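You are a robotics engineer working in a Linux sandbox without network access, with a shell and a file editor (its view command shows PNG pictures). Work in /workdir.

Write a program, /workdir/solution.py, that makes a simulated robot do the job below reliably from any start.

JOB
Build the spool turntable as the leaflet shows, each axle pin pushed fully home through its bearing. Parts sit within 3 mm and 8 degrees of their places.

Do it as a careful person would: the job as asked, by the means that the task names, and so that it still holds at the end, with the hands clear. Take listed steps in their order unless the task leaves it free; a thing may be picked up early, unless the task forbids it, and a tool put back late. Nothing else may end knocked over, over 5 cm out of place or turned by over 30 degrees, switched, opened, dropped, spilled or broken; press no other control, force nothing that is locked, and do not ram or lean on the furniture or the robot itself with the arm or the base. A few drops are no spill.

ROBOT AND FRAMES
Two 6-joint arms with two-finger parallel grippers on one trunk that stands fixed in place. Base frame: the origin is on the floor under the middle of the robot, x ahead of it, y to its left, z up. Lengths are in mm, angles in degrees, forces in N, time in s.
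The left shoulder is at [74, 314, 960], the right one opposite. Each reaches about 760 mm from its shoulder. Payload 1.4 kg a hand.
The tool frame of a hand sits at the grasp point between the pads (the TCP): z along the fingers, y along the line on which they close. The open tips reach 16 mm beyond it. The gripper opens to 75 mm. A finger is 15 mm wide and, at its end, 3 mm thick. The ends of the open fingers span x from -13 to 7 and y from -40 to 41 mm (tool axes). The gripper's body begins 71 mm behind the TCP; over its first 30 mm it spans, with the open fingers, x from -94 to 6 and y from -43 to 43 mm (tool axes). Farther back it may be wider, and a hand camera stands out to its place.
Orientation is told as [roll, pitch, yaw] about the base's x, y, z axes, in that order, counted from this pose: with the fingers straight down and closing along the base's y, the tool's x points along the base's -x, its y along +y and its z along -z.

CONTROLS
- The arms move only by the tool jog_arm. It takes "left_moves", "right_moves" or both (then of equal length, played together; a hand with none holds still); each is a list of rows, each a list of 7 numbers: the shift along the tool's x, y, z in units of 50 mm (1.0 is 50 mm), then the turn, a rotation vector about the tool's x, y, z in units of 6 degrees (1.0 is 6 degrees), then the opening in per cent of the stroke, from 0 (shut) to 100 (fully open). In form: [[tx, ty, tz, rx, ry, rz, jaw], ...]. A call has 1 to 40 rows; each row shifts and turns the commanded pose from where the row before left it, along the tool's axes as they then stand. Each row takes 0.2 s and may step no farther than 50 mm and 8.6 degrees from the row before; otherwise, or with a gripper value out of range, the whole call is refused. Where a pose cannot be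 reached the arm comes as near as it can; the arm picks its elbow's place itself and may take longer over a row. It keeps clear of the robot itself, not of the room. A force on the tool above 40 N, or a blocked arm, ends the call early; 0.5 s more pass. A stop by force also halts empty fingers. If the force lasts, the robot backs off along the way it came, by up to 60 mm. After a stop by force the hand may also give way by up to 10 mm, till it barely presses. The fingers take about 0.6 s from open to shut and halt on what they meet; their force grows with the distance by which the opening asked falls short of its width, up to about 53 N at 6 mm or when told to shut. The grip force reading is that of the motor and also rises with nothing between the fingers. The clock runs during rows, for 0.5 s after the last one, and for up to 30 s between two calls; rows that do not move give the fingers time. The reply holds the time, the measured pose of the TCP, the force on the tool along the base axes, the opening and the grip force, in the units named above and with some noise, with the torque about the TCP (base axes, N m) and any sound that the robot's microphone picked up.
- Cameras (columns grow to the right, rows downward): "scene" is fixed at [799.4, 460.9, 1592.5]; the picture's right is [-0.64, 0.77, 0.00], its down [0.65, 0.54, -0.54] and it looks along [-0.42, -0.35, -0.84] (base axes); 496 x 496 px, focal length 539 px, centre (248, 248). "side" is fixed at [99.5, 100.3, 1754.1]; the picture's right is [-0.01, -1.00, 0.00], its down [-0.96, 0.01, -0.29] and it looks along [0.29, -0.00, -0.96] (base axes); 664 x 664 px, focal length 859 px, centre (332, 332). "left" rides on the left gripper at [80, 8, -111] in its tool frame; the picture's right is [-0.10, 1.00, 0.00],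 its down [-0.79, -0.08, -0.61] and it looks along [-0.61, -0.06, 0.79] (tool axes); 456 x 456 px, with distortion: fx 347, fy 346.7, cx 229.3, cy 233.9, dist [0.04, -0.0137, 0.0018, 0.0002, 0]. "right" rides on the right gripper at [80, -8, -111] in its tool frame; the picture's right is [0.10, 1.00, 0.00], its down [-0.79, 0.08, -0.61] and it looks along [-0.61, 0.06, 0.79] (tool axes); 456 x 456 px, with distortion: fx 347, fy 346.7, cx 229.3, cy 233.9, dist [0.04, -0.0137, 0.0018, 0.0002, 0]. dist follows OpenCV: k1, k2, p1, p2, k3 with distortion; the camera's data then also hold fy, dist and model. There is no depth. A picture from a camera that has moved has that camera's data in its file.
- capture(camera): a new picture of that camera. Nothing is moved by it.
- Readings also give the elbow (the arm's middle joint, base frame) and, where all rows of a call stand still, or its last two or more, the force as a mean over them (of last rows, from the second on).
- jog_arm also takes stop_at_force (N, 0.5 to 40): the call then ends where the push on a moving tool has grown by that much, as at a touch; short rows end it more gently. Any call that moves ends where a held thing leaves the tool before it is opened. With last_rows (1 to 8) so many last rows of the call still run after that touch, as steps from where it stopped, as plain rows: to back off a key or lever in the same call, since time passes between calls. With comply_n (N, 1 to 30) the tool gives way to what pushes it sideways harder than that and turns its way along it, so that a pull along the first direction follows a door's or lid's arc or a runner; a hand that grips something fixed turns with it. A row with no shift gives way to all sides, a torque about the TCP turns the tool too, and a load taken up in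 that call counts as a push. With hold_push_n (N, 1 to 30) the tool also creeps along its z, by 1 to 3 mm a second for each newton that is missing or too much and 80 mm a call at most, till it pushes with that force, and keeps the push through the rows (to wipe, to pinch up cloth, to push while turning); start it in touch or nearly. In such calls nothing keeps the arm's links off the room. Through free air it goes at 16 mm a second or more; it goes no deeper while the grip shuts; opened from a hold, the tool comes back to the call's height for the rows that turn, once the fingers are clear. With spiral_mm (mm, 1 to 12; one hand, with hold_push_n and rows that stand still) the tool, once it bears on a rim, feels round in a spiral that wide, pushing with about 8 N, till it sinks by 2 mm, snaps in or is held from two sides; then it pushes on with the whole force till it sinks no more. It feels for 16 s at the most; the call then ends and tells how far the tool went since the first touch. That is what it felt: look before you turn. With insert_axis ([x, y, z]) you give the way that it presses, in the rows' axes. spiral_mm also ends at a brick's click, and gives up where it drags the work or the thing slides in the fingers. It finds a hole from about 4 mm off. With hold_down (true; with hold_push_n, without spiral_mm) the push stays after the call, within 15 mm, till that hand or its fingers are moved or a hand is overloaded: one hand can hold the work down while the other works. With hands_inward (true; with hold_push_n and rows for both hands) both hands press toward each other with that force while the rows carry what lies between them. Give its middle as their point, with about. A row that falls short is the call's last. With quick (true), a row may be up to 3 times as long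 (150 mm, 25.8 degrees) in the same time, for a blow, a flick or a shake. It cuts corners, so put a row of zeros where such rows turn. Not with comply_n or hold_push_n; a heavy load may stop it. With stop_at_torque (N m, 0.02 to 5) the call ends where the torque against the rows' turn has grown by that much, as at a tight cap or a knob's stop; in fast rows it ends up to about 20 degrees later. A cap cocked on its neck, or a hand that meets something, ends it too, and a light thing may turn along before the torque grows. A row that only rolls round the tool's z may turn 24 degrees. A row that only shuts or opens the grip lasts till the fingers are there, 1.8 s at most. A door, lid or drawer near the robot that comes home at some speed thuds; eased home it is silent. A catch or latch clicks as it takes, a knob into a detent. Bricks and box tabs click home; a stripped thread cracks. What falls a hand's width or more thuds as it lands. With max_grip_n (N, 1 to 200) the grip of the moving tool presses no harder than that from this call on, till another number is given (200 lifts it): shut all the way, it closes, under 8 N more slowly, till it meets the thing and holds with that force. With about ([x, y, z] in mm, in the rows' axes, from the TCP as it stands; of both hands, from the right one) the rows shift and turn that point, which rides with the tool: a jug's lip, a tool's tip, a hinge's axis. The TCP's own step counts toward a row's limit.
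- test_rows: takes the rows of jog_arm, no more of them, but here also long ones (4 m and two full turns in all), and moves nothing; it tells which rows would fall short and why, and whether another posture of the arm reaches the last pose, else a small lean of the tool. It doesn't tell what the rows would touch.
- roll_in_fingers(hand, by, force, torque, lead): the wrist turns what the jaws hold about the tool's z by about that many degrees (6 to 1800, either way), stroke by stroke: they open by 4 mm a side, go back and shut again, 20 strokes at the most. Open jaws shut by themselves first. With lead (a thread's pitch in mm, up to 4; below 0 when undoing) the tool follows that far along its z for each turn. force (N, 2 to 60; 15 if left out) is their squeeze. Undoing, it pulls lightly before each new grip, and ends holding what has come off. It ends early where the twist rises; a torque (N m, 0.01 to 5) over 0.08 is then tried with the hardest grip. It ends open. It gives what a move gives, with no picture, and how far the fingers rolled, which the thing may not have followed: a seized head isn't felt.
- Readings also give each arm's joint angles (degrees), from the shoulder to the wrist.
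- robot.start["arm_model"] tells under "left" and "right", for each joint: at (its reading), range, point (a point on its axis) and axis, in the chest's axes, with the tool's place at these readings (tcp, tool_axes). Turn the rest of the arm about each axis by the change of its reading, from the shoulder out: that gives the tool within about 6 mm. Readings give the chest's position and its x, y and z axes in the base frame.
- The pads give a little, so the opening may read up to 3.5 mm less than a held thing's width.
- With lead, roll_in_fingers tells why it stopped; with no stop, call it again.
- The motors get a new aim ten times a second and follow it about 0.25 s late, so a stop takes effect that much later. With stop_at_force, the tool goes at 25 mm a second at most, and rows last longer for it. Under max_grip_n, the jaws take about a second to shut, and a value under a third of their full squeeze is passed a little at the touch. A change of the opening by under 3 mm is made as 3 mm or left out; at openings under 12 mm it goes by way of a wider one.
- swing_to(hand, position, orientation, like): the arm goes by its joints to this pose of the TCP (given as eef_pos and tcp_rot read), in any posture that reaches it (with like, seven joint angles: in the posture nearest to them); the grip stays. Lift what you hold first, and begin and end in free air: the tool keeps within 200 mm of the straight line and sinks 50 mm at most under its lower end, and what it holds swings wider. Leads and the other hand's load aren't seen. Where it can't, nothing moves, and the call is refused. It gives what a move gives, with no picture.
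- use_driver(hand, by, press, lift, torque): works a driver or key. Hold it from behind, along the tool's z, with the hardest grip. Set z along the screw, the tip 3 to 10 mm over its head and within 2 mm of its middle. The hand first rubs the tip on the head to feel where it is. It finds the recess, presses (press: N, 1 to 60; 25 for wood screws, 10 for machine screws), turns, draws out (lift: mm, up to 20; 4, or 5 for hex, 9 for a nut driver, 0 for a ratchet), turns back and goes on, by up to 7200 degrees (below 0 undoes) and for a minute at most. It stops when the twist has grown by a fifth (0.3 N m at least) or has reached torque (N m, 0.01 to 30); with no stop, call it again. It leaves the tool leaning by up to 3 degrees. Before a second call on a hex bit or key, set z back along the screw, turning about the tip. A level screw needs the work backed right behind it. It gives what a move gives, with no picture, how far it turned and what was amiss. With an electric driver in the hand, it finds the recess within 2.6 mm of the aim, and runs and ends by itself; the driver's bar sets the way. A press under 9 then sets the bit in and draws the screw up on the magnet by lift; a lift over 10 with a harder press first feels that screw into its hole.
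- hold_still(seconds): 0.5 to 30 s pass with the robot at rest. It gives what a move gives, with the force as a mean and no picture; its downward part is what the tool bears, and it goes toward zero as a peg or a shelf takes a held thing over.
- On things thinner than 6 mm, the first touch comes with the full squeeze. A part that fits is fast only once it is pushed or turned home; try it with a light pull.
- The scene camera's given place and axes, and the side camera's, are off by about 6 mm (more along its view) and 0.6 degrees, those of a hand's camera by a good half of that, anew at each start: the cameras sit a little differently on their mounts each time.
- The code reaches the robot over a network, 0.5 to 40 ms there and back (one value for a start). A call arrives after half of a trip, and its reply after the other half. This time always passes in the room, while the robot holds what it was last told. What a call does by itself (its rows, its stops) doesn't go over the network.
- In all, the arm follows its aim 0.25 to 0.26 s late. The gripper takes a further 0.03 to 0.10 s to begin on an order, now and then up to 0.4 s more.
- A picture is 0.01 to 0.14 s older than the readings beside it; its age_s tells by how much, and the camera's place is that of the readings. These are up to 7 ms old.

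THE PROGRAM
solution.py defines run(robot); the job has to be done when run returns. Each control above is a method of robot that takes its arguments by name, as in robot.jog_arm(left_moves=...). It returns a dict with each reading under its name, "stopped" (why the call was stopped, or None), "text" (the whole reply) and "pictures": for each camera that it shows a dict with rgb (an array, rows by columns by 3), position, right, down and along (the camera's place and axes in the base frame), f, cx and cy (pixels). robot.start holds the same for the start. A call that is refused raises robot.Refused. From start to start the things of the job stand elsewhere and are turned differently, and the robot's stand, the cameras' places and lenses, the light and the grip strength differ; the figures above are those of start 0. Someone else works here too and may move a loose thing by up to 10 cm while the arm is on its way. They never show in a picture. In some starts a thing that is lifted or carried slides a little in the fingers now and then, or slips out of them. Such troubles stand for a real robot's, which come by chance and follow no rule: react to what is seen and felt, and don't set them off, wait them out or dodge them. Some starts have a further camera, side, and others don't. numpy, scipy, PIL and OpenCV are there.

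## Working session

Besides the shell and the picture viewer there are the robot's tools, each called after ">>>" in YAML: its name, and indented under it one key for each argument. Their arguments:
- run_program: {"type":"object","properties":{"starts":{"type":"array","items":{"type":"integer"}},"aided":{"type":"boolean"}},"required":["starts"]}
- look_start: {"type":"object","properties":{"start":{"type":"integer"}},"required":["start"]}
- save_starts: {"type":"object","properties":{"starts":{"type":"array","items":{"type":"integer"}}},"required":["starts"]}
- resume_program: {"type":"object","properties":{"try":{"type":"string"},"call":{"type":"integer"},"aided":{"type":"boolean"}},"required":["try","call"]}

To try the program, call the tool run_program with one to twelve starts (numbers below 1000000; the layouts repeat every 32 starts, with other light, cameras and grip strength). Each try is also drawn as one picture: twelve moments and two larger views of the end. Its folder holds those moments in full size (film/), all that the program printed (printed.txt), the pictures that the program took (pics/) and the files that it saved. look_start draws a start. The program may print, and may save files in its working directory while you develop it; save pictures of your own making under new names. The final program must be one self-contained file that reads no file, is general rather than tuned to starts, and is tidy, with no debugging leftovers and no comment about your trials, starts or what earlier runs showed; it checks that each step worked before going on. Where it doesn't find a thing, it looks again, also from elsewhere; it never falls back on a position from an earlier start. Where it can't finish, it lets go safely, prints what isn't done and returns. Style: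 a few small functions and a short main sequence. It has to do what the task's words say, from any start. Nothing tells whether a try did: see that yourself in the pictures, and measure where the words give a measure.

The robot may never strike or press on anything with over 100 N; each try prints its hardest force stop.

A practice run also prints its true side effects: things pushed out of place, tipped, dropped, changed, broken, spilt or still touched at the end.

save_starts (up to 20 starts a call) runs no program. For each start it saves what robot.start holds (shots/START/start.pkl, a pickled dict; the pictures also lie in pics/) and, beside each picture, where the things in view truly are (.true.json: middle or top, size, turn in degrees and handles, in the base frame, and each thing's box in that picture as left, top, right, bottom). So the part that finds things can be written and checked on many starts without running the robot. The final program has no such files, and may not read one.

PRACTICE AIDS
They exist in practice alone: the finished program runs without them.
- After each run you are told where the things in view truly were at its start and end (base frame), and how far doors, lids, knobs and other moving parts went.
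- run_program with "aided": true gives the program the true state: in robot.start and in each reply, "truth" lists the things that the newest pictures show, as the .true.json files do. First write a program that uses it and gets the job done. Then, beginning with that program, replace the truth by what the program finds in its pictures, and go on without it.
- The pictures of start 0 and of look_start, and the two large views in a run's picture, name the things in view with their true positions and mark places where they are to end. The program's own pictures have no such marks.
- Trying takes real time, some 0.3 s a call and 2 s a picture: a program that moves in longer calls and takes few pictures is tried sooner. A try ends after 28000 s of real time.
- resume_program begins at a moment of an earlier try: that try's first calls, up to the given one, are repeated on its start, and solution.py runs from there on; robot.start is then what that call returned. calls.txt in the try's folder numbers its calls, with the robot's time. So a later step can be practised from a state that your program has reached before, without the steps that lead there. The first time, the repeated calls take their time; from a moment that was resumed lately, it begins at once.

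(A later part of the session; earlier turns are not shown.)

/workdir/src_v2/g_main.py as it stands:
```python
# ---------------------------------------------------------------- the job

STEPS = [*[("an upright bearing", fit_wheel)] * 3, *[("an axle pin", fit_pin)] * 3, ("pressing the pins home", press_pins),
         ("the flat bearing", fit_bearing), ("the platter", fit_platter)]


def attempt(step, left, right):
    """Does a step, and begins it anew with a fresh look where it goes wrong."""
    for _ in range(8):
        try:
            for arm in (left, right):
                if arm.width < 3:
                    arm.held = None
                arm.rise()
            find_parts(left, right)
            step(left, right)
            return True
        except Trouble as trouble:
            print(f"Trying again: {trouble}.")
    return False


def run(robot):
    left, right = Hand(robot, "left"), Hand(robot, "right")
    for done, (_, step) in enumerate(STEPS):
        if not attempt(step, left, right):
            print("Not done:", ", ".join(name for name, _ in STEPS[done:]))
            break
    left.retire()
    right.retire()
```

```bash
cd /workdir && cat src/f_steps.py src/g_main.py
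```

```text
# ---------------------------------------------------------------- the base

def facing_site(arm, shape, site=np.eye(4)):
    """A site of a large part, turned so that its x points away from the arm's shoulder."""
    pose = arm.known[shape] @ site
    return site @ at(yaw=arm.facing(pose[:3, 3]) - direction(pose[:3, 0]))


def find_parts(left, right):
    """Looks for the large parts whose places are not known."""
    unlinked = BASE not in right.known
    if PLATTER in right.missing:
        left.park()
        right.survey(PLATTER, *[BASE] * unlinked)
    if left.missing & {*HOLDERS}:
        right.park()
        left.survey(*HOLDERS)
    if unlinked:
        right.link(left)


def work_spot(left, right):
    """A place for the base, near its own, that is free of the other parts and suits both arms."""
    base = left.known[BASE][:3, 3]
    left.adopt(right, PLATTER)
    others = np.vstack([apply(left.known[shape], shape.points) for shape in (STAND, BOARD, PLATTER)])
    front = max(min(others[:, 0].min(), base[0] - BASE.radius) + BASE.radius / 2, TRUNK_FRONT + 195)

    def cost(spot):
        room = norm(others[:, :2] - spot[:2], axis=1).min()
        far_left = norm(spot[:2] - left.pivots[0, :2])
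        far_right = norm(apply(right.bridge, spot)[:2] - right.pivots[0, :2])
        return (0.2 * norm(spot - base) + 10 * max(0, 105 - room) + 5 * max(0, front - spot[0])
                + max(0, far_left - 470) + max(0, far_right - 520) + max(0, 400 - far_left))

    return min((base + (x, y, 0) for x, y in product(range(-160, 161, 10), repeat=2)), key=cost)


def shift_base(arm, shift, turn):
    """Lifts the base a little by its cone, and sets it down shifted and turned."""
    site = facing_site(arm, BASE) @ at(yaw=-turn / 2)
    grips = [pinch(-4, 23, lean, aside) for lean in LEANS[:5] for aside in (0, -15, 15)]
    ends = arm.known[BASE] @ site, at(*shift) @ arm.known[BASE] @ at(yaw=turn) @ site
    arm.approach(BASE, site, [arm.choose(grips, lambda grip: [end @ grip for end in ends])], 34, (2, 2, 2, 2, 2, 5))
    arm.grip(0, 25)
    arm.check_grip(4, 20)
    start, in_hand = arm.known[BASE], inv(arm.pose) @ arm.known[BASE]
    way = [at(*np.multiply(shift, share)) @ start @ at(0, 0, height, turn * share) @ inv(in_hand)
           for share, height in ((0, 14), (0.33, 14), (0.67, 14), (1, 14), (1, 1))]
    try:
        arm.move(*way, pace=14)
    finally:
        arm.known[BASE] = arm.pose @ in_hand
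        arm.grip(34)
    arm.rise()
    arm.locate(BASE)


def fork_turn(left, seat):
    """The turn of the base that makes the fork with this seat face the left shoulder."""
    base = left.known[BASE]
    return wrap(left.facing(base[:3, 3]) + 180 - direction(base[:3, :3] @ seat.pose[:3, 3]))


def next_seat(left, seats):
    return min((seat for seat in seats if not seat.filled), key=lambda seat: abs(fork_turn(left, seat)))


def set_base(left, right, seat=None):
    """Sets the base where both hands can work on it, with one of its forks, or this seat's, toward the left arm."""
    for _ in range(3):
        base, spot = left.known[BASE][:3, 3], work_spot(left, right)
        turn = fork_turn(left, seat or PIN_SEATS[0]) + left.facing(spot) - left.facing(base)
        turn = wrap(turn, 360 if seat else 120)
        if norm(spot - base) < 25 and abs(turn) < 15:
            return
        near = not left.held and norm(base[:2] - left.pivots[0, :2]) < 590
        arm, other = (left, right) if near or right.held else (right, left)
        other.park()
        right.adopt(left, BASE)
        shift_base(arm, spot - base, np.clip(turn, -130, 130))
        other.adopt(arm, BASE)
        right.park()
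    raise Trouble("the base does not stay where it is set down")


# ---------------------------------------------------------------- small parts that have fallen

def landmarks(left):
    """Places on the table at the two ends of each large part."""
    return [apply(left.known[shape], (x, 0, 0)) for shape in (*HOLDERS, PLATTER) for x in (-60, 60)]


def face(left, place, aside=0):
    """Sets the camera where it has a near view of a place."""
    tools = [hand(place, left.facing(place) + aside, lean) @ at(z=-115) for lean in (30, 20, 40, 10, 0)]
    left.travel(left.choose(tools, lambda tool: [tool]))


def strays(left, part, place, aside, least):
    """The pose, merit and shape of all that looks like a loose part of this kind near a place, the best first."""
    try:
        face(left, place, aside)
    except Trouble:
        return []
    view = left.look()
    for shape in HOLDERS:
        if norm(left.known[shape][:3, 3] - place) < 200:
            pose, quality = track(view, shape, left.known[shape])
            if quality > 0.55:
                left.known[shape] = left.level(view, pose)
    for shape in HOLDERS:
        view.hide(loaded(shape).hulls[1:], left.known[shape])
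    leaflet, table = np.max(landmarks(left), axis=0)[0] + 80, np.median(landmarks(left), axis=0)[2]
    fits = [fit for fit in loose_parts(view, part, table) if fit[1] > least and fit[0][0, 3] < leaflet]
    return sorted(fits, key=lambda fit: -fit[1])


def find_stray(left, part, start):
    """Looks over the table, from a start outward, till a fallen part is seen well; gives the shape of its rest."""
    places = sorted([start, *landmarks(left)], key=lambda place: norm(place - start))
    for aside, place in product((0, -50, 50), places):
        for (glimpse, *_), turn in product(strays(left, part, place, aside, 0.58)[:2], (0, -50, 50)):
            for pose, _, shape in strays(left, part, glimpse[:3, 3], turn, 0.72):
                if norm((pose - glimpse)[:3, 3]) < 45:
                    left.known[shape] = pose
                    return shape
    raise Trouble(f"the {part.name} that fell is not to be seen")


def lay_down(left, part):
    """Sets the held part down on free table, as nearly as may be the way round in which it is wanted."""
    def fitness(tool):
        pose = tool @ left.focus
        if part is PIN:
            return pose[0, 0]
        flat = abs((pose @ left.held.rings[0][0])[2, 2])
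        return 2 - flat if part is WHEEL and flat < 0.22 else flat

    def resting(spot, aside, lean):
        tool = hand(spot, left.facing(spot) + aside, lean) @ at(*-left.focus[:3, 3])
        return raised(tool, spot[2] - apply(tool @ left.focus, left.held.points)[:, 2].min())

    def space(spot):
        return min(loaded(shape).distance(apply(inv(left.known[shape]), [spot])) for shape in (*HOLDERS, PLATTER))

    spots = [a + share * (b - a) for a, b in combinations(landmarks(left), 2) for share in (0.3, 0.5, 0.7)]
    spots = sorted((spot for spot in spots if spot[0] > TRUNK_FRONT + 150 and space(spot) > 25), key=space)[::-1]
    tools = [resting(*choice) for choice in product(spots[:30], (0, -55, 55, -110, 110), (-36, -10, 15, 30))]
    tools.sort(key=lambda tool: -round(fitness(tool), 1))
    tool = next((tool for tool in tools if left.ease(tool, raised(tool, LIFT)) > 0.85
                 and left.room(raised(tool, 2), left.width + 8) > 6), left.origin)
    try:
        left.travel(raised(tool, LIFT))
        left.move(raised(tool, 10), pace=10)
        left.move(raised(tool, -2), pace=3, touching=True)
    finally:
        left.let_go(left.width + 9)


def recount(left, part):
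    """Makes sure that a part that is missing has not dropped into its seat."""
    face(left, left.known[BASE][:3, 3])
    view = left.locate(BASE)
    for seat in SEATS:
        if seat.holder is BASE and seat.part is part and not seat.filled:
            seat.filled = seen_in(view, seat, left.known[BASE]) is not None
            if seat.filled:
                raise Trouble(f"the {part.name} was in its seat after all")


def stray_grip(left, part, shape):
    """A grip for which a fallen part leaves room, its width, and whether the part can be fitted from it."""
    pose = left.known[shape]
    upright = inv(pose) @ at(*pose[:3, 3], direction(pose[:3, 1]) - 90)
    headings = {BEARING: range(0, 360, 20), WHEEL: (90, -90, 0, 180), PIN: (0, 180)}[shape]
    proper = GRIPS[part] if shape is part and pose[2, 2] > 0.9 else []
    if part is BEARING:
        proper = [at(0, 0, 5, heading) @ grip for grip in proper for heading in headings]
    makeshift = [upright @ pinch(-2, 0.8, lean, heading) for lean in (44, 30, 15, 0) for heading in headings]
    for margin, (index, grip) in product((2, 0, -4), enumerate(proper + makeshift)):
        tool, width = pose @ grip, np.ptp(apply(inv(grip), shape.hulls[0])[:, 1])
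        if left.ease(tool, raised(tool, LIFT)) > 0.8 and left.room(raised(tool, 4), width + 10) > margin:
            return grip, width, index < len(proper)
    raise Trouble(f"the {part.name} that fell cannot be reached")


def recover(left, part):
    """Picks up a part that has fallen. One that lies the wrong way round is first laid down anew."""
    start = np.r_[left.pose[:2, 3], TABLE]
    left.grip(75)
    recount(left, part)
    shape = find_stray(left, part, start)
    grip, width, proper = stray_grip(left, part, shape)
    left.approach(shape, at(), [grip], width + 10, (2, 1.5, 1.2, 3, 3, 3))
    left.grip(0)
    left.check_grip(width - 4, width + 1.5)
    left.hold(shape, left.known[shape])
    left.rise()
    if not proper:
        lay_down(left, part)
        raise Trouble(f"the {part.name} lay the wrong way round")


# ---------------------------------------------------------------- the small parts

WIDTHS = {WHEEL: 7, PIN: 14, BEARING: 22}
GRIPS = {WHEEL: [pinch(-4, 2, lean, heading) for lean in LEANS for heading in (0, 180)],
         PIN: [pinch(np.clip(lean / 4.5 - 8.7, -9, -2), -0.5, lean) for lean in (30, 35, 39, *range(25, -20, -5))],
         BEARING: [pinch(-2, -4.5, lean) for lean in LEANS]}


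def fetch(left, part):
    """Takes a part of this kind: one that is missing from all seats, or else the next from its holder."""
    stock = [seat for seat in STOCK if seat.part is part]
    if sum(seat.filled for seat in SEATS if seat.part is part) < len(stock):
        return recover(left, part)
    seat = next(seat for seat in stock if seat.filled)
    site, width = facing_site(left, STAND, seat.pose) if part is BEARING else seat.pose, WIDTHS[part]
    left.approach(seat.holder, site, GRIPS[part], width + 18, (1.5, 1.5, 1.5, 1.5, 2.5, 2))
    seat.filled = left.grip(0) > 3
    left.check_grip(width - 4, width + 1.5)
    left.hold(part, left.known[seat.holder] @ site)
    seat.filled = False
    left.rise()


def check_seat(left, seat):
    """Looks whether the part is in its seat, and gives how far it stands out."""
    seat.filled = True
    gap = seen_in(left.locate(BASE), seat, left.known[BASE])
    seat.filled = gap is not None
    if not seat.filled:
        raise Trouble(f"the {seat.part.name} is not in its seat")
    return gap


def fit_wheel(left, right):
    """Lowers an upright bearing into a fork till the fingers are just over its walls, and lets it go."""
    set_base(left, right)
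    if not left.held:
        fetch(left, WHEEL)
    seat = next_seat(left, WHEEL_SEATS)
    sites = [seat.pose @ hand((0, 0, 0), heading, lean) @ frame(left.focus[:3, :3], 0)
             for lean in LEANS for heading in (0, 180)]
    site = left.choose(sites, lambda site: [left.goal(BASE, site)])
    left.come_over(BASE, raised(site, 22))
    left.steer(BASE, raised(site, 22), (1.7, 0.6, 2.2, 1.5, 3, 1.5), above=6)
    height = 10.5 - apply(site @ inv(left.focus), TIP)[2] + site[2, 3]
    left.move(left.goal(BASE, raised(site, height)), pace=2.5, touching=True)
    left.locate(BASE)
    if norm(left.miss(BASE, raised(site, height))[:3]) > 4:
        raise Trouble("the upright bearing did not go into its fork")
    left.let_go(22)
    left.rise()
    check_seat(left, seat)


def fit_wheels(left, right):
    while not all(seat.filled for seat in WHEEL_SEATS):
        fit_wheel(left, right)


def squeeze_pin(left, seat, allowed):
    """Presses a pin that stands out too far, with one finger on its head and the other behind the fork."""
    grips = [pinch(-4, -2, lean, heading) for lean in LEANS for heading in (90, -90)]
    left.focus = inv(left.choose(grips, lambda grip: [left.known[BASE] @ seat.pose @ grip]))
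    left.come_over(BASE, seat.pose @ at(10.5))
    gap = check_seat(left, seat)
    if gap > allowed:
        left.grip(49 + gap)
        left.steer(BASE, seat.pose @ at(10.5 - gap / 2), (2, 1.5, 1.2, 2, 2, 2))
        for force in (6, 200, 6):    # a sudden squeeze or release would jolt the base
            left.grip(0, force)
        left.grip(50, 6)
        left.rise()
    return gap > allowed


def fit_pin(left, right):
    """Slides a pin through a fork and its bearing."""
    seat = next_seat(left, PIN_SEATS)
    set_base(left, right, seat)
    if not left.held:
        fetch(left, PIN)
    left.come_over(BASE, seat.pose @ at(-30))
    left.move(left.goal(BASE, seat.pose @ at(-30, 0, 8)), pace=12)
    left.locate(BASE)
    left.steer(BASE, seat.pose @ at(-24), (1.5, 0.9, 0.8, 3, 1.5, 1.5), above=0)
    outside = left.pose @ left.focus @ at(-4) @ inv(left.focus)
    try:
        for depth in (-12, 1, 2):
            left.move(left.goal(BASE, seat.pose @ at(depth)), pace=2.5, touching=True)
            left.locate(BASE)
            if left.miss(BASE, seat.pose)[0] > -3:
                break
        if left.miss(BASE, seat.pose)[0] < -5:
            raise Trouble("the pin did not go in")
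    except Trouble:
        left.move(outside, pace=4, touching=True)
        raise
    left.let_go(26)
    seat.filled = True
    left.rise()


def fit_pins(left, right):
    """Slides the pins in, then goes round the forks pressing them till a whole round finds every pin home."""
    while not all(seat.filled for seat in PIN_SEATS):
        fit_pin(left, right)
    set_base(left, right)
    for allowed in (0.6, 0.9, 1.2, 1.5, 1.5):
        if not any([squeeze_pin(left, seat, allowed) for seat in PIN_SEATS]):
            return
    raise Trouble("a pin does not go home")


def line_of_sight(watcher):
    """The direction from a hand's camera to the centre post; along it, places are seen least well."""
    ray = (watcher.known[BASE] @ POST.pose - watcher.pose @ watcher.mount)[:3, 3]
    return ray / norm(ray)


def seated(watcher, error):
    sight = line_of_sight(watcher)
    return norm(np.cross(error[:3], sight)) < 2.2 and abs(error[:3] @ sight) < 6 and norm(error[3:]) < 4


def lower(arm, watcher, miss, rim):
    """Lowers the held part over something whose top is `rim` above its seat, mending its aim by `miss`."""
    def toward(error, height):
        here, error = arm.pose @ arm.focus, error - (*aside, height, 0, 0, 0)
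        return frame(twist(-error)[:3, :3] @ here[:3, :3], here[:3, 3] - error[:3]) @ inv(arm.focus)

    tolerance = np.array([0.7, 0.7, 1.5, 1.2, 1.2, 20])
    for doubt in (0, 0, 1.3, -1.3, 2.6, -2.6):
        aside = doubt * line_of_sight(watcher)[:2]
        for height, pace in ((28, 10), (12, 6), (3, 3)):
            arm.move(toward(miss(), rim + height), pace=pace)
        error = miss()
        for _ in range(3):
            if (abs(error - (*aside, rim + 3, 0, 0, 0)) < 1.4 * tolerance).all():
                break
            arm.nudge(toward(error, rim + 3), arm.focus, tolerance)
            error = miss()
        for _ in range(3):
            arm.move(toward(error, max(-2, min(error[2], rim) - 5)), pace=2, touching=True)
            error = miss()
            if seated(watcher, error):
                return
    raise Trouble(f"the {arm.held.name} does not go down into its seat")


def offset(part, seat):
    """The shift and the tilt of a round part from its seat."""
    return np.r_[(part - seat)[:3, 3], np.degrees(np.cross(seat[:3, 2], part[:3, 2]))]


def fit_bearing(left, right):
    """Slips the flat bearing over the centre post."""
    def miss():
        left.locate(BASE)
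        return offset(left.pose @ left.focus, left.known[BASE] @ POST.pose)

    if POST.filled:
        return
    set_base(left, right)
    if not left.held:
        fetch(left, BEARING)
    sites = [facing_site(left, BASE, POST.pose) @ at(yaw=aside) for aside in (0, -20, 20)]
    left.come_over(BASE, left.choose(sites, lambda site: [left.goal(BASE, site)]))
    lower(left, left, miss, 9)
    left.let_go(36)
    left.rise()
    check_seat(left, POST)


# ---------------------------------------------------------------- the platter

def take_platter(left, right):
    left.park()
    site = facing_site(right, PLATTER)
    ends = right.known[PLATTER] @ site, right.known[BASE] @ facing_site(right, BASE, at(z=28))
    grip = right.choose([pinch(-4, 14, lean) for lean in LEANS], lambda grip: [end @ grip for end in ends])
    right.approach(PLATTER, site, [grip], 75, (2, 2, 2, 1.5, 1.5, 8))
    right.grip(0)
    right.check_grip(44, 52)
    right.hold(PLATTER, right.known[PLATTER] @ site)
    right.rise()


def watch_base(left):
    """Sets the left camera where it sees the base under the platter."""
    site = left.known[BASE] @ facing_site(left, BASE)
    tools = [site @ at(yaw=aside) @ hand((-125, 0, 95), 0, lean) for lean in (40, 35) for aside in (0, -15, -30, -45)]
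    left.grip(0, 10)
    left.travel(left.choose(tools, lambda tool: [tool]))
    left.locate(BASE)


def fit_platter(left, right):
    """The right hand sets the platter over the flat bearing, while the left one watches from the side."""
    def miss():
        if right.held:
            left.known[PLATTER] = at(*(right.pose @ right.focus - right.known[PLATTER])[:3, 3]) @ left.known[PLATTER]
            right.known[PLATTER] = right.pose @ right.focus
        view = left.locate(PLATTER)
        view.hide(PLATTER.hulls, left.known[PLATTER])
        shaded = (left.known[PLATTER] - left.known[BASE])[2, 3] < 55
        spread = (2, 2, 0.01, 0.01, 0.01, 1) if shaded else (6, 6, 5, 1.5, 1.5, 2)
        left.known[BASE] = view.fit(loaded(BASE), left.known[BASE], spread, WIDE)[0]
        return offset(left.known[PLATTER], left.known[BASE] @ at(z=28))

    right.adopt(left, BASE)
    if not right.held:
        take_platter(left, right)
    watch_base(left)
    right.adopt(left, BASE)
    right.travel(raised(right.goal(BASE, facing_site(right, BASE, at(z=28))), 45))
    right.known[PLATTER] = right.pose @ right.focus
    left.adopt(right, PLATTER)
    lower(right, left, miss, 7)
    right.let_go(75)
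    right.rise()
    if not seated(left, miss()):
        raise Trouble("the platter does not sit on its bearing")


# ---------------------------------------------------------------- the job

STEPS = {"the upright bearings": fit_wheels, "the axle pins": fit_pins,
         "the flat bearing": fit_bearing, "the platter": fit_platter}


def attempt(step, left, right):
    """Does a step, and takes it up again with a fresh look where it goes wrong."""
    for _ in range(12):
        try:
            for arm in (left, right):
                if arm.held and arm.grip(0) < 3:
                    arm.held = None
                arm.rise()
            find_parts(left, right)
            step(left, right)
            return True
        except Trouble as trouble:
            print(f"Trying again: {trouble}.")
    return False


def run(robot):
    left, right = Hand(robot, "left"), Hand(robot, "right")
    for done, step in enumerate(STEPS.values()):
        if not attempt(step, left, right):
            print("Not done:", ", ".join(list(STEPS)[done:]))
            break
    left.retire()
    right.retire()
```

```bash
cd /workdir && cat dev/trace.py dev/drop.py dev/m1.py dev/m4.py dev/sumry.py dev/show.sh dev/sub.py dev/mont.py; ls runs | tail -20; df -h /workdir | tail -1; du -sh runs
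```

```text
import pickle, time, os
np.set_printoptions(suppress=True,linewidth=200,precision=2)
import sys
QS=[]; LOG=[]; VIEWS=[]; SPY=[]
class Spy:
    def __init__(s,r): s._r=r; s.start=r.start; s.Refused=r.Refused; s.n=0; s.truth=r.start.get('truth'); LOG.append(('start',dict(r.start),None)); SPY.append(s)
    def __getattr__(s,name):
        f=getattr(s._r,name)
        def g(**k):
            rep=f(**k); s.n+=1; LOG.append(('cap' if name=='capture' else name,dict(rep),k))
            if rep.get('truth'): s.truth=rep['truth']
            if rep.get('stopped'): say('   STOPPED',name,rep['stopped'])
            return rep
        return g
_log=open('trace.txt','w')
import builtins
def say(*a): builtins.print(f'[{SPY[0].n}]',*a,file=_log,flush=True)
def thing(tr,n): return [t for t in tr if t['name']==n]
def overlay(view,items,scale=2):
    m=cv2.resize((255*(view.image[:380,:,::-1].clip(0,255)/255.)**.75).astype(np.uint8),None,fx=scale,fy=scale,interpolation=cv2.INTER_CUBIC)
    for k,(shape,T,q) in enumerate(items):
        i=shape.visible(apply(inv(T),view.pose[:3,3]))
        if not len(i): continue
        px=view.project(T,shape.points[i]); fr=sample(view.free,px[None])[0]
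        for u,f in zip((px+.5)*scale-.5,fr):
            if abs(u).max()<5000 and (f>.99 or shape.radius<40): cv2.circle(m,(int(u[0]*16),int(u[1]*16)),7,(255,0,255) if shape.radius>40 else (255,0,0),-1,cv2.LINE_AA,4)
        cv2.putText(m,f'{shape.name} {q:.2f}',(3,m.shape[0]-30-22*k),0,.7,(0,255,0),2)
    cv2.putText(m,f'call {view.n}',(3,m.shape[0]-6),0,.7,(0,255,0),2)
    return m
def flush():
    os.makedirs('ov',exist_ok=True)
    if VIEWS:
        v=VIEWS[-1]; cv2.imwrite(f'ov/{v.n:04d}.jpg',overlay(v,v.items)); v.image=v.hue=v.saturation=v.free=v.dark=None
def save():
    flush()
    pickle.dump(LOG,open('log.pkl','wb')); pickle.dump([(v.n,v.pose,v.tool,v.width,[(s.name,T,q) for s,T,q in v.items]) for v in VIEWS],open('fits.pkl','wb'))
def hook(owner,name,after=None,before=None):
    f=owner[name] if isinstance(owner,dict) else getattr(owner,name)
    def g(*a,**k):
        if before: before(*a,**k)
        try: r=f(*a,**k)
        except Trouble as e:
            if not hasattr(e,'said'): e.said=1; say('TROUBLE in',name,':',e)
            raise
        if after: after(r,*a,**k)
        return r
    if isinstance(owner,dict): owner[name]=g
    else: setattr(owner,name,g)
def pose6(T): return np.r_[T[:3,3],Rotation.from_matrix(T[:3,:3]).as_euler('xyz',degrees=True)].round(1)
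if 'Hand' in globals():
    def _v(r,v,*a): v.items=[]; v.n=SPY[0].n; v.last=None
    hook(View,'__init__',_v)
    def _f(r,v,shape,*a,**k): v.last=(shape,*r); QS.append(r[1])
    hook(View,'fit',_f)
    def _l(r,h): r.tool=h.pose; r.width=h.width; flush(); VIEWS.append(r)
    hook(Hand,'look',_l)
    def _t(r,v,shape,guess,*a,**k): v.items.append((loaded(shape),*r)); say(f'  track {shape.name} q{r[1]:.2f}',pose6(r[0]),'moved',untwist(inv(guess)@r[0]).round(1))
    hook(globals(),'track',_t)
    def _d(r,v,shape,*a):
        say('  discover',shape.name,None if r is None else pose6(r))
        if r is not None: v.items.append((shape,r,v.last[2]))
    hook(globals(),'discover',_d)
    def _h(r,h,v):
        q=QS[0]; v.items.append((h.held,h.pose@h.focus,q)); say(f'  held {h.held.name} q{QS[0]:.2f}/{max(QS):.2f}',pose6(pitched(180)@h.focus),'w',h.width)
    hook(Hand,'check_held',_h,lambda *a: QS.clear())
    hook(Arm,'grip',lambda r,h,w,*a: say(f'  grip {h.side} {w:.0f} -> {r}',h.reply[h.side+'_gripper_force']))
    hook(Arm,'nudge',lambda r,h,g,p,t: say('  nudged to',untwist(inv(h.pose@p)@g@p).round(1)),lambda h,g,p,t: say('  nudge from',untwist(inv(h.pose@p)@g@p).round(1)))
    hook(Hand,'steer',lambda r,h,s,site,*a,**k: say('  steered',h.miss(s,site).round(1),'lean',round(np.degrees(np.arccos(-h.pose[2,2]))),'j3',round(h.joints[2])))
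    hook(Hand,'let_go',None,lambda h,w: say('  letgo',h.held.name,h.reply[h.side+'_wrist_force']))
    def _m(r,h,s,site):
        if h.held and sys._getframe(2).f_code.co_name!='steer': say('  miss',r.round(1))
    hook(Hand,'miss',_m)
    def _o(r,*a): say('  offset',r.round(1),'true',true_offset())
    hook(globals(),'offset',_o)
    def _s(r,v,s,b):
        if s.part is not PIN: v.items.append(v.last)
        say(f'  seen_in {s.part.name} {r if r is None else round(r,1)} q{max(QS[-27 if s.part is PIN else -1:]):.2f}')
    hook(globals(),'seen_in',_s)
    def _fo(r,v,shape,guess):
        if sys._getframe(2).f_code.co_name=='locate': v.items.append((shape,*r)); say(f'  follow {shape.name} m{r[1]:.2f}',pose6(r[0]),'moved',untwist(inv(guess)@r[0]).round(1))
    hook(globals(),'follow',_fo)
    def _st(r,l,part,place,aside,least):
        say('  strays',place.round(),aside,[(s.name[:4],round(m,2),*pose6(p)[[0,1,2,5]].round().tolist()) for p,m,s in r])
        VIEWS[-1].items+=[(s,p,m) for p,m,s in r]
    hook(globals(),'strays',_st)
    hook(globals(),'find_stray',lambda r,*a: tr('axle' if r is PIN else 'skate'))
    hook(globals(),'stray_grip',lambda r,l,p,s: say('  stray_grip lean',round(np.degrees(np.arccos(-(l.known[s]@r[0])[2,2]))),'head',round(direction((l.known[s]@r[0])[:3,1])-90),'w',round(r[1]),r[2],'room',round(l.room(raised(l.known[s]@r[0],4),r[1]+10),1)))
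    hook(globals(),'lay_down',lambda r,l,p: say('  laid',pose6(l.pose@l.focus),'tool',pose6(l.pose@pitched(180))))
    for _n in ('shift_base','fetch','recover','lay_down','squeeze_pin','lower','take_platter','watch_base'):
        if _n in globals(): hook(globals(),_n,None,lambda *a,_n=_n,**k: say('=',_n,[getattr(x,'name',getattr(x,'side',np.round(x,0) if isinstance(x,(float,np.ndarray)) and np.size(x)<4 else '')) for x in a]))
    def print(*a): say('PRINT',*a)
def true_offset():
    T=SPY[0].truth or []; b=thing(T,'teal turntable base')
    if not b: return None
    b=np.array(b[0]['centre']); c=[np.array(t['centre'])-b-(0,0,26 if 'plat' in t['name'] else 13.5) for t in T if 'platter' in t['name'] or ('skate' in t['name'] and t['tilt']<45)]
    c=[x for x in c if norm(x[:2])<40]
    return max(c,key=lambda x:x[2]) if c else None
def checkpoint(*hands):
    sh={S.name:S for S in (BASE,STAND,BOARD,PLATTER,PIN,WHEEL,BEARING)}
    st=[{k:(({s.name:T for s,T in v.items()} if k=='known' else [s.name for s in v] if k=='missing' else getattr(v,'name',v))) for k,v in h.__dict__.items() if k not in('robot','reply')} for h in hands]
    pickle.dump((st,[s.filled for s in SEATS]),open(f'state_{SPY[0].n}.pkl','wb')); say('CHECKPOINT')
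def restore(robot,blob):
    sh={S.name:S for S in (BASE,STAND,BOARD,PLATTER,PIN,WHEEL,BEARING)}; out=[]
    sts,fl=pickle.loads(blob)
    for s,f in zip(SEATS,fl): s.filled=f
    for st in sts:
        h=Hand.__new__(Hand); h.__dict__.update(st); h.known={sh[k]:T for k,T in st['known'].items()}; h.held=sh.get(h.held); h.missing={sh[k] for k in st['missing']}; h.robot=robot; Arm.reply=robot.start; out.append(h)
    return out
def tr(*names): say('truth',[(t['name'][:6],t['centre'],t['yaw'],t['tilt']) for t in SPY[0].truth or [] if any(n in t['name'] for n in names)])
# dev: lets the held part go in mid-move, as a slip would
DROP={'at':None}
_send=Arm.send
def send(self,aims,**o):
    if DROP['at'] is None or not getattr(self,'held',None) or o or len(aims)<7: return _send(self,aims,**o)
    if DROP.get('skip',0)>0: DROP['skip']-=1; return _send(self,aims,**o)
    k=max(3,int((len(aims)-5)*DROP['at'])); DROP['at']=None
    real=self.robot; jaw=min(100,(self.width+9)/.75)
    class R:
        def jog_arm(s,**kw):
            (key,rows),=kw.items()
            for r in rows[-2:]: r[6]=jaw
            return real.jog_arm(**{key:rows})
    self.robot=R()
    try: _send(self,aims[:k+2][:38])
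    finally: self.robot=real
    _send(self,[self.aim]*4); say('INJECTED DROP of',self.held.name,'at',self.pose[:3,3].round())
    raise Trouble('injected drop')
Arm.send=send
_run=run
hook(globals(),'attempt',None,lambda step,l,r: (checkpoint(l,r),say('==',step.__name__,round(l.reply['clock']))))
def run(robot):
    robot=Spy(robot)
    try:
        _run(robot)
        robot.capture(camera='scene'); say('END',LOG[-2][1]['clock'])
    except Exception:
        import traceback; say('CRASH',traceback.format_exc()); raise
    finally: save()
# full pipeline with injected drops: PLAN = {part: which fetches (0-based) get dropped}
PLAN={WHEEL:[1],PIN:[1],BEARING:[0]}
_run=run
hook(globals(),'attempt',None,lambda step,l,r: (checkpoint(l,r),say('==',step.__name__,round(l.reply['clock']))))
COUNT={}
def _fe(r,l,part):
    k=COUNT[part]=COUNT.get(part,-1)+1
    if k in PLAN.get(part,()): DROP['at']=RNG.uniform(.1,1)
hook(globals(),'fetch',_fe)
def run(robot):
    global RNG
    robot=Spy(robot); RNG=np.random.default_rng(int(abs(robot.start['left_wrist_force'][0]*10+robot.start['left_eef_pos'][0]*10)))
    try:
        _run(robot)
        robot.capture(camera='scene'); say('END',LOG[-2][1]['clock'])
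    except Exception:
        import traceback; say('CRASH',traceback.format_exc()); raise
    finally: save()
# one line per try: troubles, time, end state from the last seen truth
import sys,glob,re,pickle,numpy as np
for d in sorted(glob.glob(f'runs/{sys.argv[1]}_start*'),key=lambda d:int(d.split('start')[1])):
    t=open(d+'/trace.txt').read().split('\n')
    steps=[l for l in t if '] ==' in l]
    print(d[5:],'steps',len(steps),t[-2][:60] if len(t)>1 else '')
    for l in t:
        if any(k in l for k in ('PRINT','CRASH','STOPPED')):
            n=int(l[1:l.index(']')]); st=[s for s in steps if int(s[1:s.index(']')])<=n][-1]
            print('    ',st.split()[2],l.replace('PRINT Trying again: ','')[:150])
#!/bin/bash
# run from to [filter-out]
awk -v a=$2 -v b=$3 '{n=substr($1,2)+0; if(n>=a&&n<=b)print}' runs/$1/trace.txt | grep -v "${4:-XXXX}" | sed 's/  */ /g; s/\[ /[/g; s/ \]/]/g; s/\. / /g' | cut -c1-150
def sub(p,*pairs):
    s=open(p).read()
    for a,b in pairs:
        assert s.count(a)==1,(p,a,s.count(a))
        s=s.replace(a,b)
    open(p,'w').write(s)
def between(p,a,b,new):
    s=open(p).read(); i=s.index(a); j=s.index(b,i) if b else len(s)
    open(p,'w').write(s[:i]+new+s[j:])
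import sys,cv2,numpy as np
def mont(files,out,cols=3,scale=1.0,crop=None):
    ims=[]
    for f in files:
        m=cv2.imread(f) if isinstance(f,str) else f
        if crop: m=m[crop[1]:crop[3],crop[0]:crop[2]]
        m=cv2.resize(m,None,fx=scale,fy=scale,interpolation=cv2.INTER_CUBIC)
        if isinstance(f,str): cv2.putText(m,f.split('/')[-1][:-4],(3,14),0,0.5,(255,0,255),1)
        ims.append(m)
    h=max(m.shape[0] for m in ims);w=max(m.shape[1] for m in ims)
    rows=(len(ims)+cols-1)//cols
    W=np.zeros((h*rows,w*cols,3),np.uint8)
    for i,m in enumerate(ims): W[h*(i//cols):h*(i//cols)+m.shape[0],w*(i%cols):w*(i%cols)+m.shape[1]]=m
    cv2.imwrite(out,W)
if __name__=='__main__':
    mont(sys.argv[4:],sys.argv[1],int(sys.argv[2]),float(sys.argv[3]))
020_start3225
021_start3200
021_start3203
021_start3219
021_start3226
021_start3228
021_start3230
022_start19
023_start3219
023_start3223
023_start3226
023_start3230
023_start3233
023_start3236
024_start3300
024_start3301
024_start3302
024_start3322
024_start3324
024_start3326
/dev/vda        252G  2.9G   79G   4% /
1.3G	runs
```

```bash
cd /workdir && ls runs/024_start3322/ runs/024_start3322/ov | head -150 | tr '\n' ' '; echo; cat dev/t9b.py
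```

```text
runs/024_start3322/: calls.txt film.png fits.pkl ov printed.txt solution.py state_0.pkl state_151.pkl state_364.pkl state_426.pkl trace.txt  runs/024_start3322/ov: 0003.jpg 0006.jpg 0008.jpg 0010.jpg 0014.jpg 0016.jpg 0020.jpg 0025.jpg 0029.jpg 0031.jpg 0034.jpg 0038.jpg 0040.jpg 0042.jpg 0044.jpg 0047.jpg 0050.jpg 0052.jpg 0054.jpg 0062.jpg 0064.jpg 0066.jpg 0069.jpg 0071.jpg 0074.jpg 0076.jpg 0081.jpg 0083.jpg 0085.jpg 0088.jpg 0090.jpg 0094.jpg 0096.jpg 0098.jpg 0101.jpg 0103.jpg 0111.jpg 0114.jpg 0117.jpg 0121.jpg 0123.jpg 0125.jpg 0127.jpg 0130.jpg 0133.jpg 0135.jpg 0138.jpg 0142.jpg 0144.jpg 0146.jpg 0148.jpg 0151.jpg 0154.jpg 0156.jpg 0159.jpg 0163.jpg 0165.jpg 0167.jpg 0170.jpg 0172.jpg 0174.jpg 0180.jpg 0182.jpg 0185.jpg 0191.jpg 0195.jpg 0197.jpg 0200.jpg 0202.jpg 0210.jpg 0212.jpg 0214.jpg 0216.jpg 0218.jpg 0220.jpg 0223.jpg 0225.jpg 0229.jpg 0236.jpg 0241.jpg 0243.jpg 0245.jpg 0248.jpg 0250.jpg 0252.jpg 0258.jpg 0260.jpg 0263.jpg 0269.jpg 0273.jpg 0275.jpg 0278.jpg 0283.jpg 0285.jpg 0287.jpg 0291.jpg 0296.jpg 0303.jpg 0305.jpg 0307.jpg 0309.jpg 0313.jpg 0314.jpg 0317.jpg 0319.jpg 0327.jpg 0328.jpg 0331.jpg 0336.jpg 0344.jpg 0345.jpg 0348.jpg 0350.jpg 0357.jpg 0358.jpg 0360.jpg 0361.jpg 0363.jpg 0364.jpg 0367.jpg 0369.jpg 0373.jpg 0381.jpg 0383.jpg 0385.jpg 0388.jpg 0390.jpg 0398.jpg 0405.jpg 0410.jpg 0411.jpg 0413.jpg 0415.jpg 0417.jpg 0419.jpg 0421.jpg 
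exec(open('dev/t9.py').read().split("if __name__")[0])
for run in sys.argv[1:]:
    ims=[]; print(run); best={}
    for n,v,K,fl,T in views('runs/'+run):
        items=[]; t0=time.time(); table=K['base'][2,3]
        for part in (WHEEL,PIN):
            for pose,q,shape in loose_parts(v,part,table):
                d=min((norm(np.array(t['centre'])-apply(pose,(10.5,0,0) if shape is PIN else (0,0,0))),tuple(int(c) for c in t['centre']),t['tilt']) for t in T if ('axle' if part is PIN else 'skate') in t['name'])
                if q>.6:
                    items.append((shape,pose)); best.setdefault((part.name[:3],*d[1:]) if d[0]<35 else 'FALSE',[]).append(f"{n}:{shape.name[0]}{q:.2f}/{np.degrees(np.arccos(abs(pose[2,2]))):.0f}"+('' if d[0]<35 else str(pose[:2,3].round())))
        ims.append(overlay(v,items,1,(0,0,456,365),text=f'{n} {time.time()-t0:.1f}s'))
    for t in T:
        if 'axle' in t['name'] or 'skate' in t['name']: best.setdefault(('pin' if 'axle' in t['name'] else 'upr',tuple(int(c) for c in t['centre']),t['tilt']),[])
    for k,x in best.items(): print('  ',k,' '.join(x))
    mont(ims,f'/tmp/m_{run}.png',4)
```

```bash
cd /workdir && ./dev/show.sh 024_start3322 60 123 "nudge"; python3 dev/mont.py /tmp/m.png 4 0.5 $(for n in 0069 0071 0074 0076 0081 0083 0085 0088 0090 0094 0096 0098 0101 0103 0111 0114; do echo runs/024_start3322/ov/$n.jpg; done)
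```

```text
[60] grip left 75 -> 75.0 0.0
[62] track base q0.68 [451.5 52.5 727.9 0.3 -0.8 27.5] moved [2.4 -0.3 -2.2 0.3 -0.8 0.2]
[62] seen_in upright bearing None q0.32
[62] seen_in upright bearing None q0.20
[64] track base q0.69 [451 52.3 727.6 0.1 0.1 27.6] moved [0.9 0.6 -0.1 0.1 0.1 0.1]
[64] strays [468 55 730.] 0 [('upri', 0.74, 515.0, 100.0, 736.0, -146.0)]
[66] track base q0.65 [450.4 50.8 726.9 -0.2 0.2 27.4] moved [-1.3 -0.8 -0.8 -0.2 0.2 -0.2]
[66] track bearing stand q0.76 [596.3 268.5 730.1 -0 0.6 -80.4] moved [-0.5 -2.9 2.9 -0 0.6 0.7]
[66] strays [515 99 736.] 0 [('upri', 0.74, 514.0, 97.0, 736.0, -145.0)]
[66] truth [('skate ', [588.0, 336.0, 750.0], -170.0, 90), ('skate ', [509.0, 100.0, 741.0], -146.0, 90), ('skate ', [410.0, 76.0, 747.0], 57.0, 90), 
[66] stray_grip lean 15 head 35 w 7 True room 10.7
[67] grip left 17 -> 17.0 0.1
[69] follow upright bearing m0.44 [506 97.1 731.8 0.8 0 -145.9] moved [6.5 -4.4 -3.9 -0.2 -0 -1.3]
[71] follow upright bearing m0.50 [514.8 93.4 738.9 3.4 0.2 -151.2] moved [-5.2 8.1 7 2.6 0 -5.3]
[74] follow upright bearing m0.45 [516.3 89.3 738.7 7.8 0.4 -152.8] moved [0.7 4.3 -0.5 4.4 0 -1.6]
[76] follow upright bearing m0.39 [517.5 92.5 736.6 7.4 0.7 -154.8] moved [-2.5 -2.6 -1.7 -0.4 0 -2.]
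[76] TROUBLE in steer : the upright bearing is not where it was
[76] PRINT Trying again: the upright bearing is not where it was.
[77] = fetch ['left', 'upright bearing']
[77] = recover ['left', 'upright bearing']
[78] grip left 75 -> 75.0 0.0
[81] track base q0.70 [451 50.8 728.4 -0.4 -0.1 27.4] moved [0.1 -0.7 1.8 -0.4 -0.1 0.]
[81] seen_in upright bearing None q0.32
[81] seen_in upright bearing None q0.32
[83] track base q0.68 [450.9 51.7 727.1 -0.1 0.2 27.6] moved [0.4 0.1 -0.9 -0.1 0.2 0.1]
[83] track bearing stand q0.76 [602.2 269.6 726.6 0.7 0.2 -80.7] moved [-1.2 6 -2.3 0.7 0.2 -0.3]
[83] strays [509 90 730.] 0 [('upri', 0.73, 517.0, 94.0, 734.0, -147.0)]
[85] track base q0.66 [449.9 51.4 727.6 0 0.7 27.6] moved [-1.3 -0.1 0.8 0 0.7 -0.]
[85] track bearing stand q0.77 [598.4 269.5 729.1 0.2 0.4 -80.4] moved [-0.8 -2.6 4.8 0.2 0.4 0.3]
[85] strays [517 94 734.] 0 [('upri', 0.73, 517.0, 93.0, 735.0, -148.0)]
[85] truth [('skate ', [588.0, 336.0, 750.0], -170.0, 90), ('skate ', [511.0, 95.0, 741.0], -149.0, 90), ('skate ', [410.0, 76.0, 747.0], 57.0, 90), (
[85] stray_grip lean 15 head 32 w 7 True room 8.9
[86] grip left 17 -> 16.5 0.1
[88] follow upright bearing m0.54 [513.1 95.8 734.8 0.8 -0.1 -149.5] moved [1.7 -3.9 -0.6 0.4 -0.1 -1.1]
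[90] follow upright bearing m0.39 [517.5 90.6 735.7 -0.9 -0.1 -157.5] moved [-1.2 6.7 0.8 -1.7 -0 -8.]
[90] TROUBLE in steer : the upright bearing is not where it was
[90] PRINT Trying again: the upright bearing is not where it was.
[91] = fetch ['left', 'upright bearing']
[91] = recover ['left', 'upright bearing']
[92] grip left 75 -> 74.5 0.0
[94] track base q0.70 [450.4 50.4 727.9 -0.2 0 27.5] moved [-1.3 -1 0.8 -0.2 0 -0.1]
[94] seen_in upright bearing None q0.35
[94] seen_in upright bearing None q0.19
[96] track base q0.67 [450.1 50.8 727.2 -0.2 0.3 27.4] moved [-0.1 0 -0.5 -0.2 0.3 -0.]
[96] track bearing stand q0.78 [597.6 268.4 729.6 0.2 0.6 -80.5] moved [0.2 -0.6 2.1 0.2 0.6 -0.1]
[96] strays [510 94 730.] 0 [('upri', 0.75, 516.0, 92.0, 736.0, -149.0)]
[98] track base q0.66 [449.9 49.4 727.6 -0.5 0.4 27.3] moved [-1.4 -1.4 0.7 -0.5 0.4 -0.1]
[98] track bearing stand q0.76 [597.5 267.5 729.6 -0 0.7 -80.6] moved [-0.3 -0 2 -0 0.7 -0.1]
[98] strays [516 92 736.] 0 [('upri', 0.74, 516.0, 92.0, 736.0, -149.0)]
[98] truth [('skate ', [588.0, 336.0, 750.0], -170.0, 90), ('skate ', [511.0, 95.0, 741.0], -149.0, 90), ('skate ', [410.0, 76.0, 747.0], 57.0, 90), (
[98] stray_grip lean 15 head 31 w 7 True room 9.1
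[99] grip left 17 -> 16.8 0.1
[101] follow upright bearing m0.57 [512.4 94.9 736.6 0.9 -0.1 -149.7] moved [1.4 -4.5 0.7 0.3 -0 -0.5]
[103] follow upright bearing m0.43 [516 89.5 737.9 0.6 0 -157.3] moved [-0.4 6.5 1.3 -0.4 0 -7.6]
[111] follow upright bearing m0.41 [515.2 93.9 738.3 0.7 0 -160.9] moved [-1 -4.4 0.4 0.1 -0 -3.7]
[114] follow upright bearing m0.49 [513.5 94.6 738.8 2.7 -0.3 -152.8] moved [1.4 -1.3 0.5 2 -0.1 8.2]
[117] follow upright bearing m0.47 [514.3 94.7 737.5 2.3 -0.2 -155.] moved [-0.8 0.2 -1.3 -0.5 0 -2.2]
[117] steered [1.2 0.2 0.4 -1.8 0.3 2.] lean 15 j3 61
[118] grip left 0 -> 6.5 59.5
[121] held upright bearing q0.43/0.60 [0 -0 -17.7 0 -15.2 180.] w 6.5
[121] track base q0.69 [450.4 51.5 730.4 -0.9 -0.1 27.3] moved [0.7 0.6 3.6 -0.9 -0.1 -0.1]
[123] held upright bearing q0.46/0.46 [0.1 -0 -17.8 0 -15.2 180.] w 6.5
[123] track base q0.66 [449.6 51.8 731 0 0 27.3] moved [-0.4 -1.1 0.1 0 0 0.1]
```

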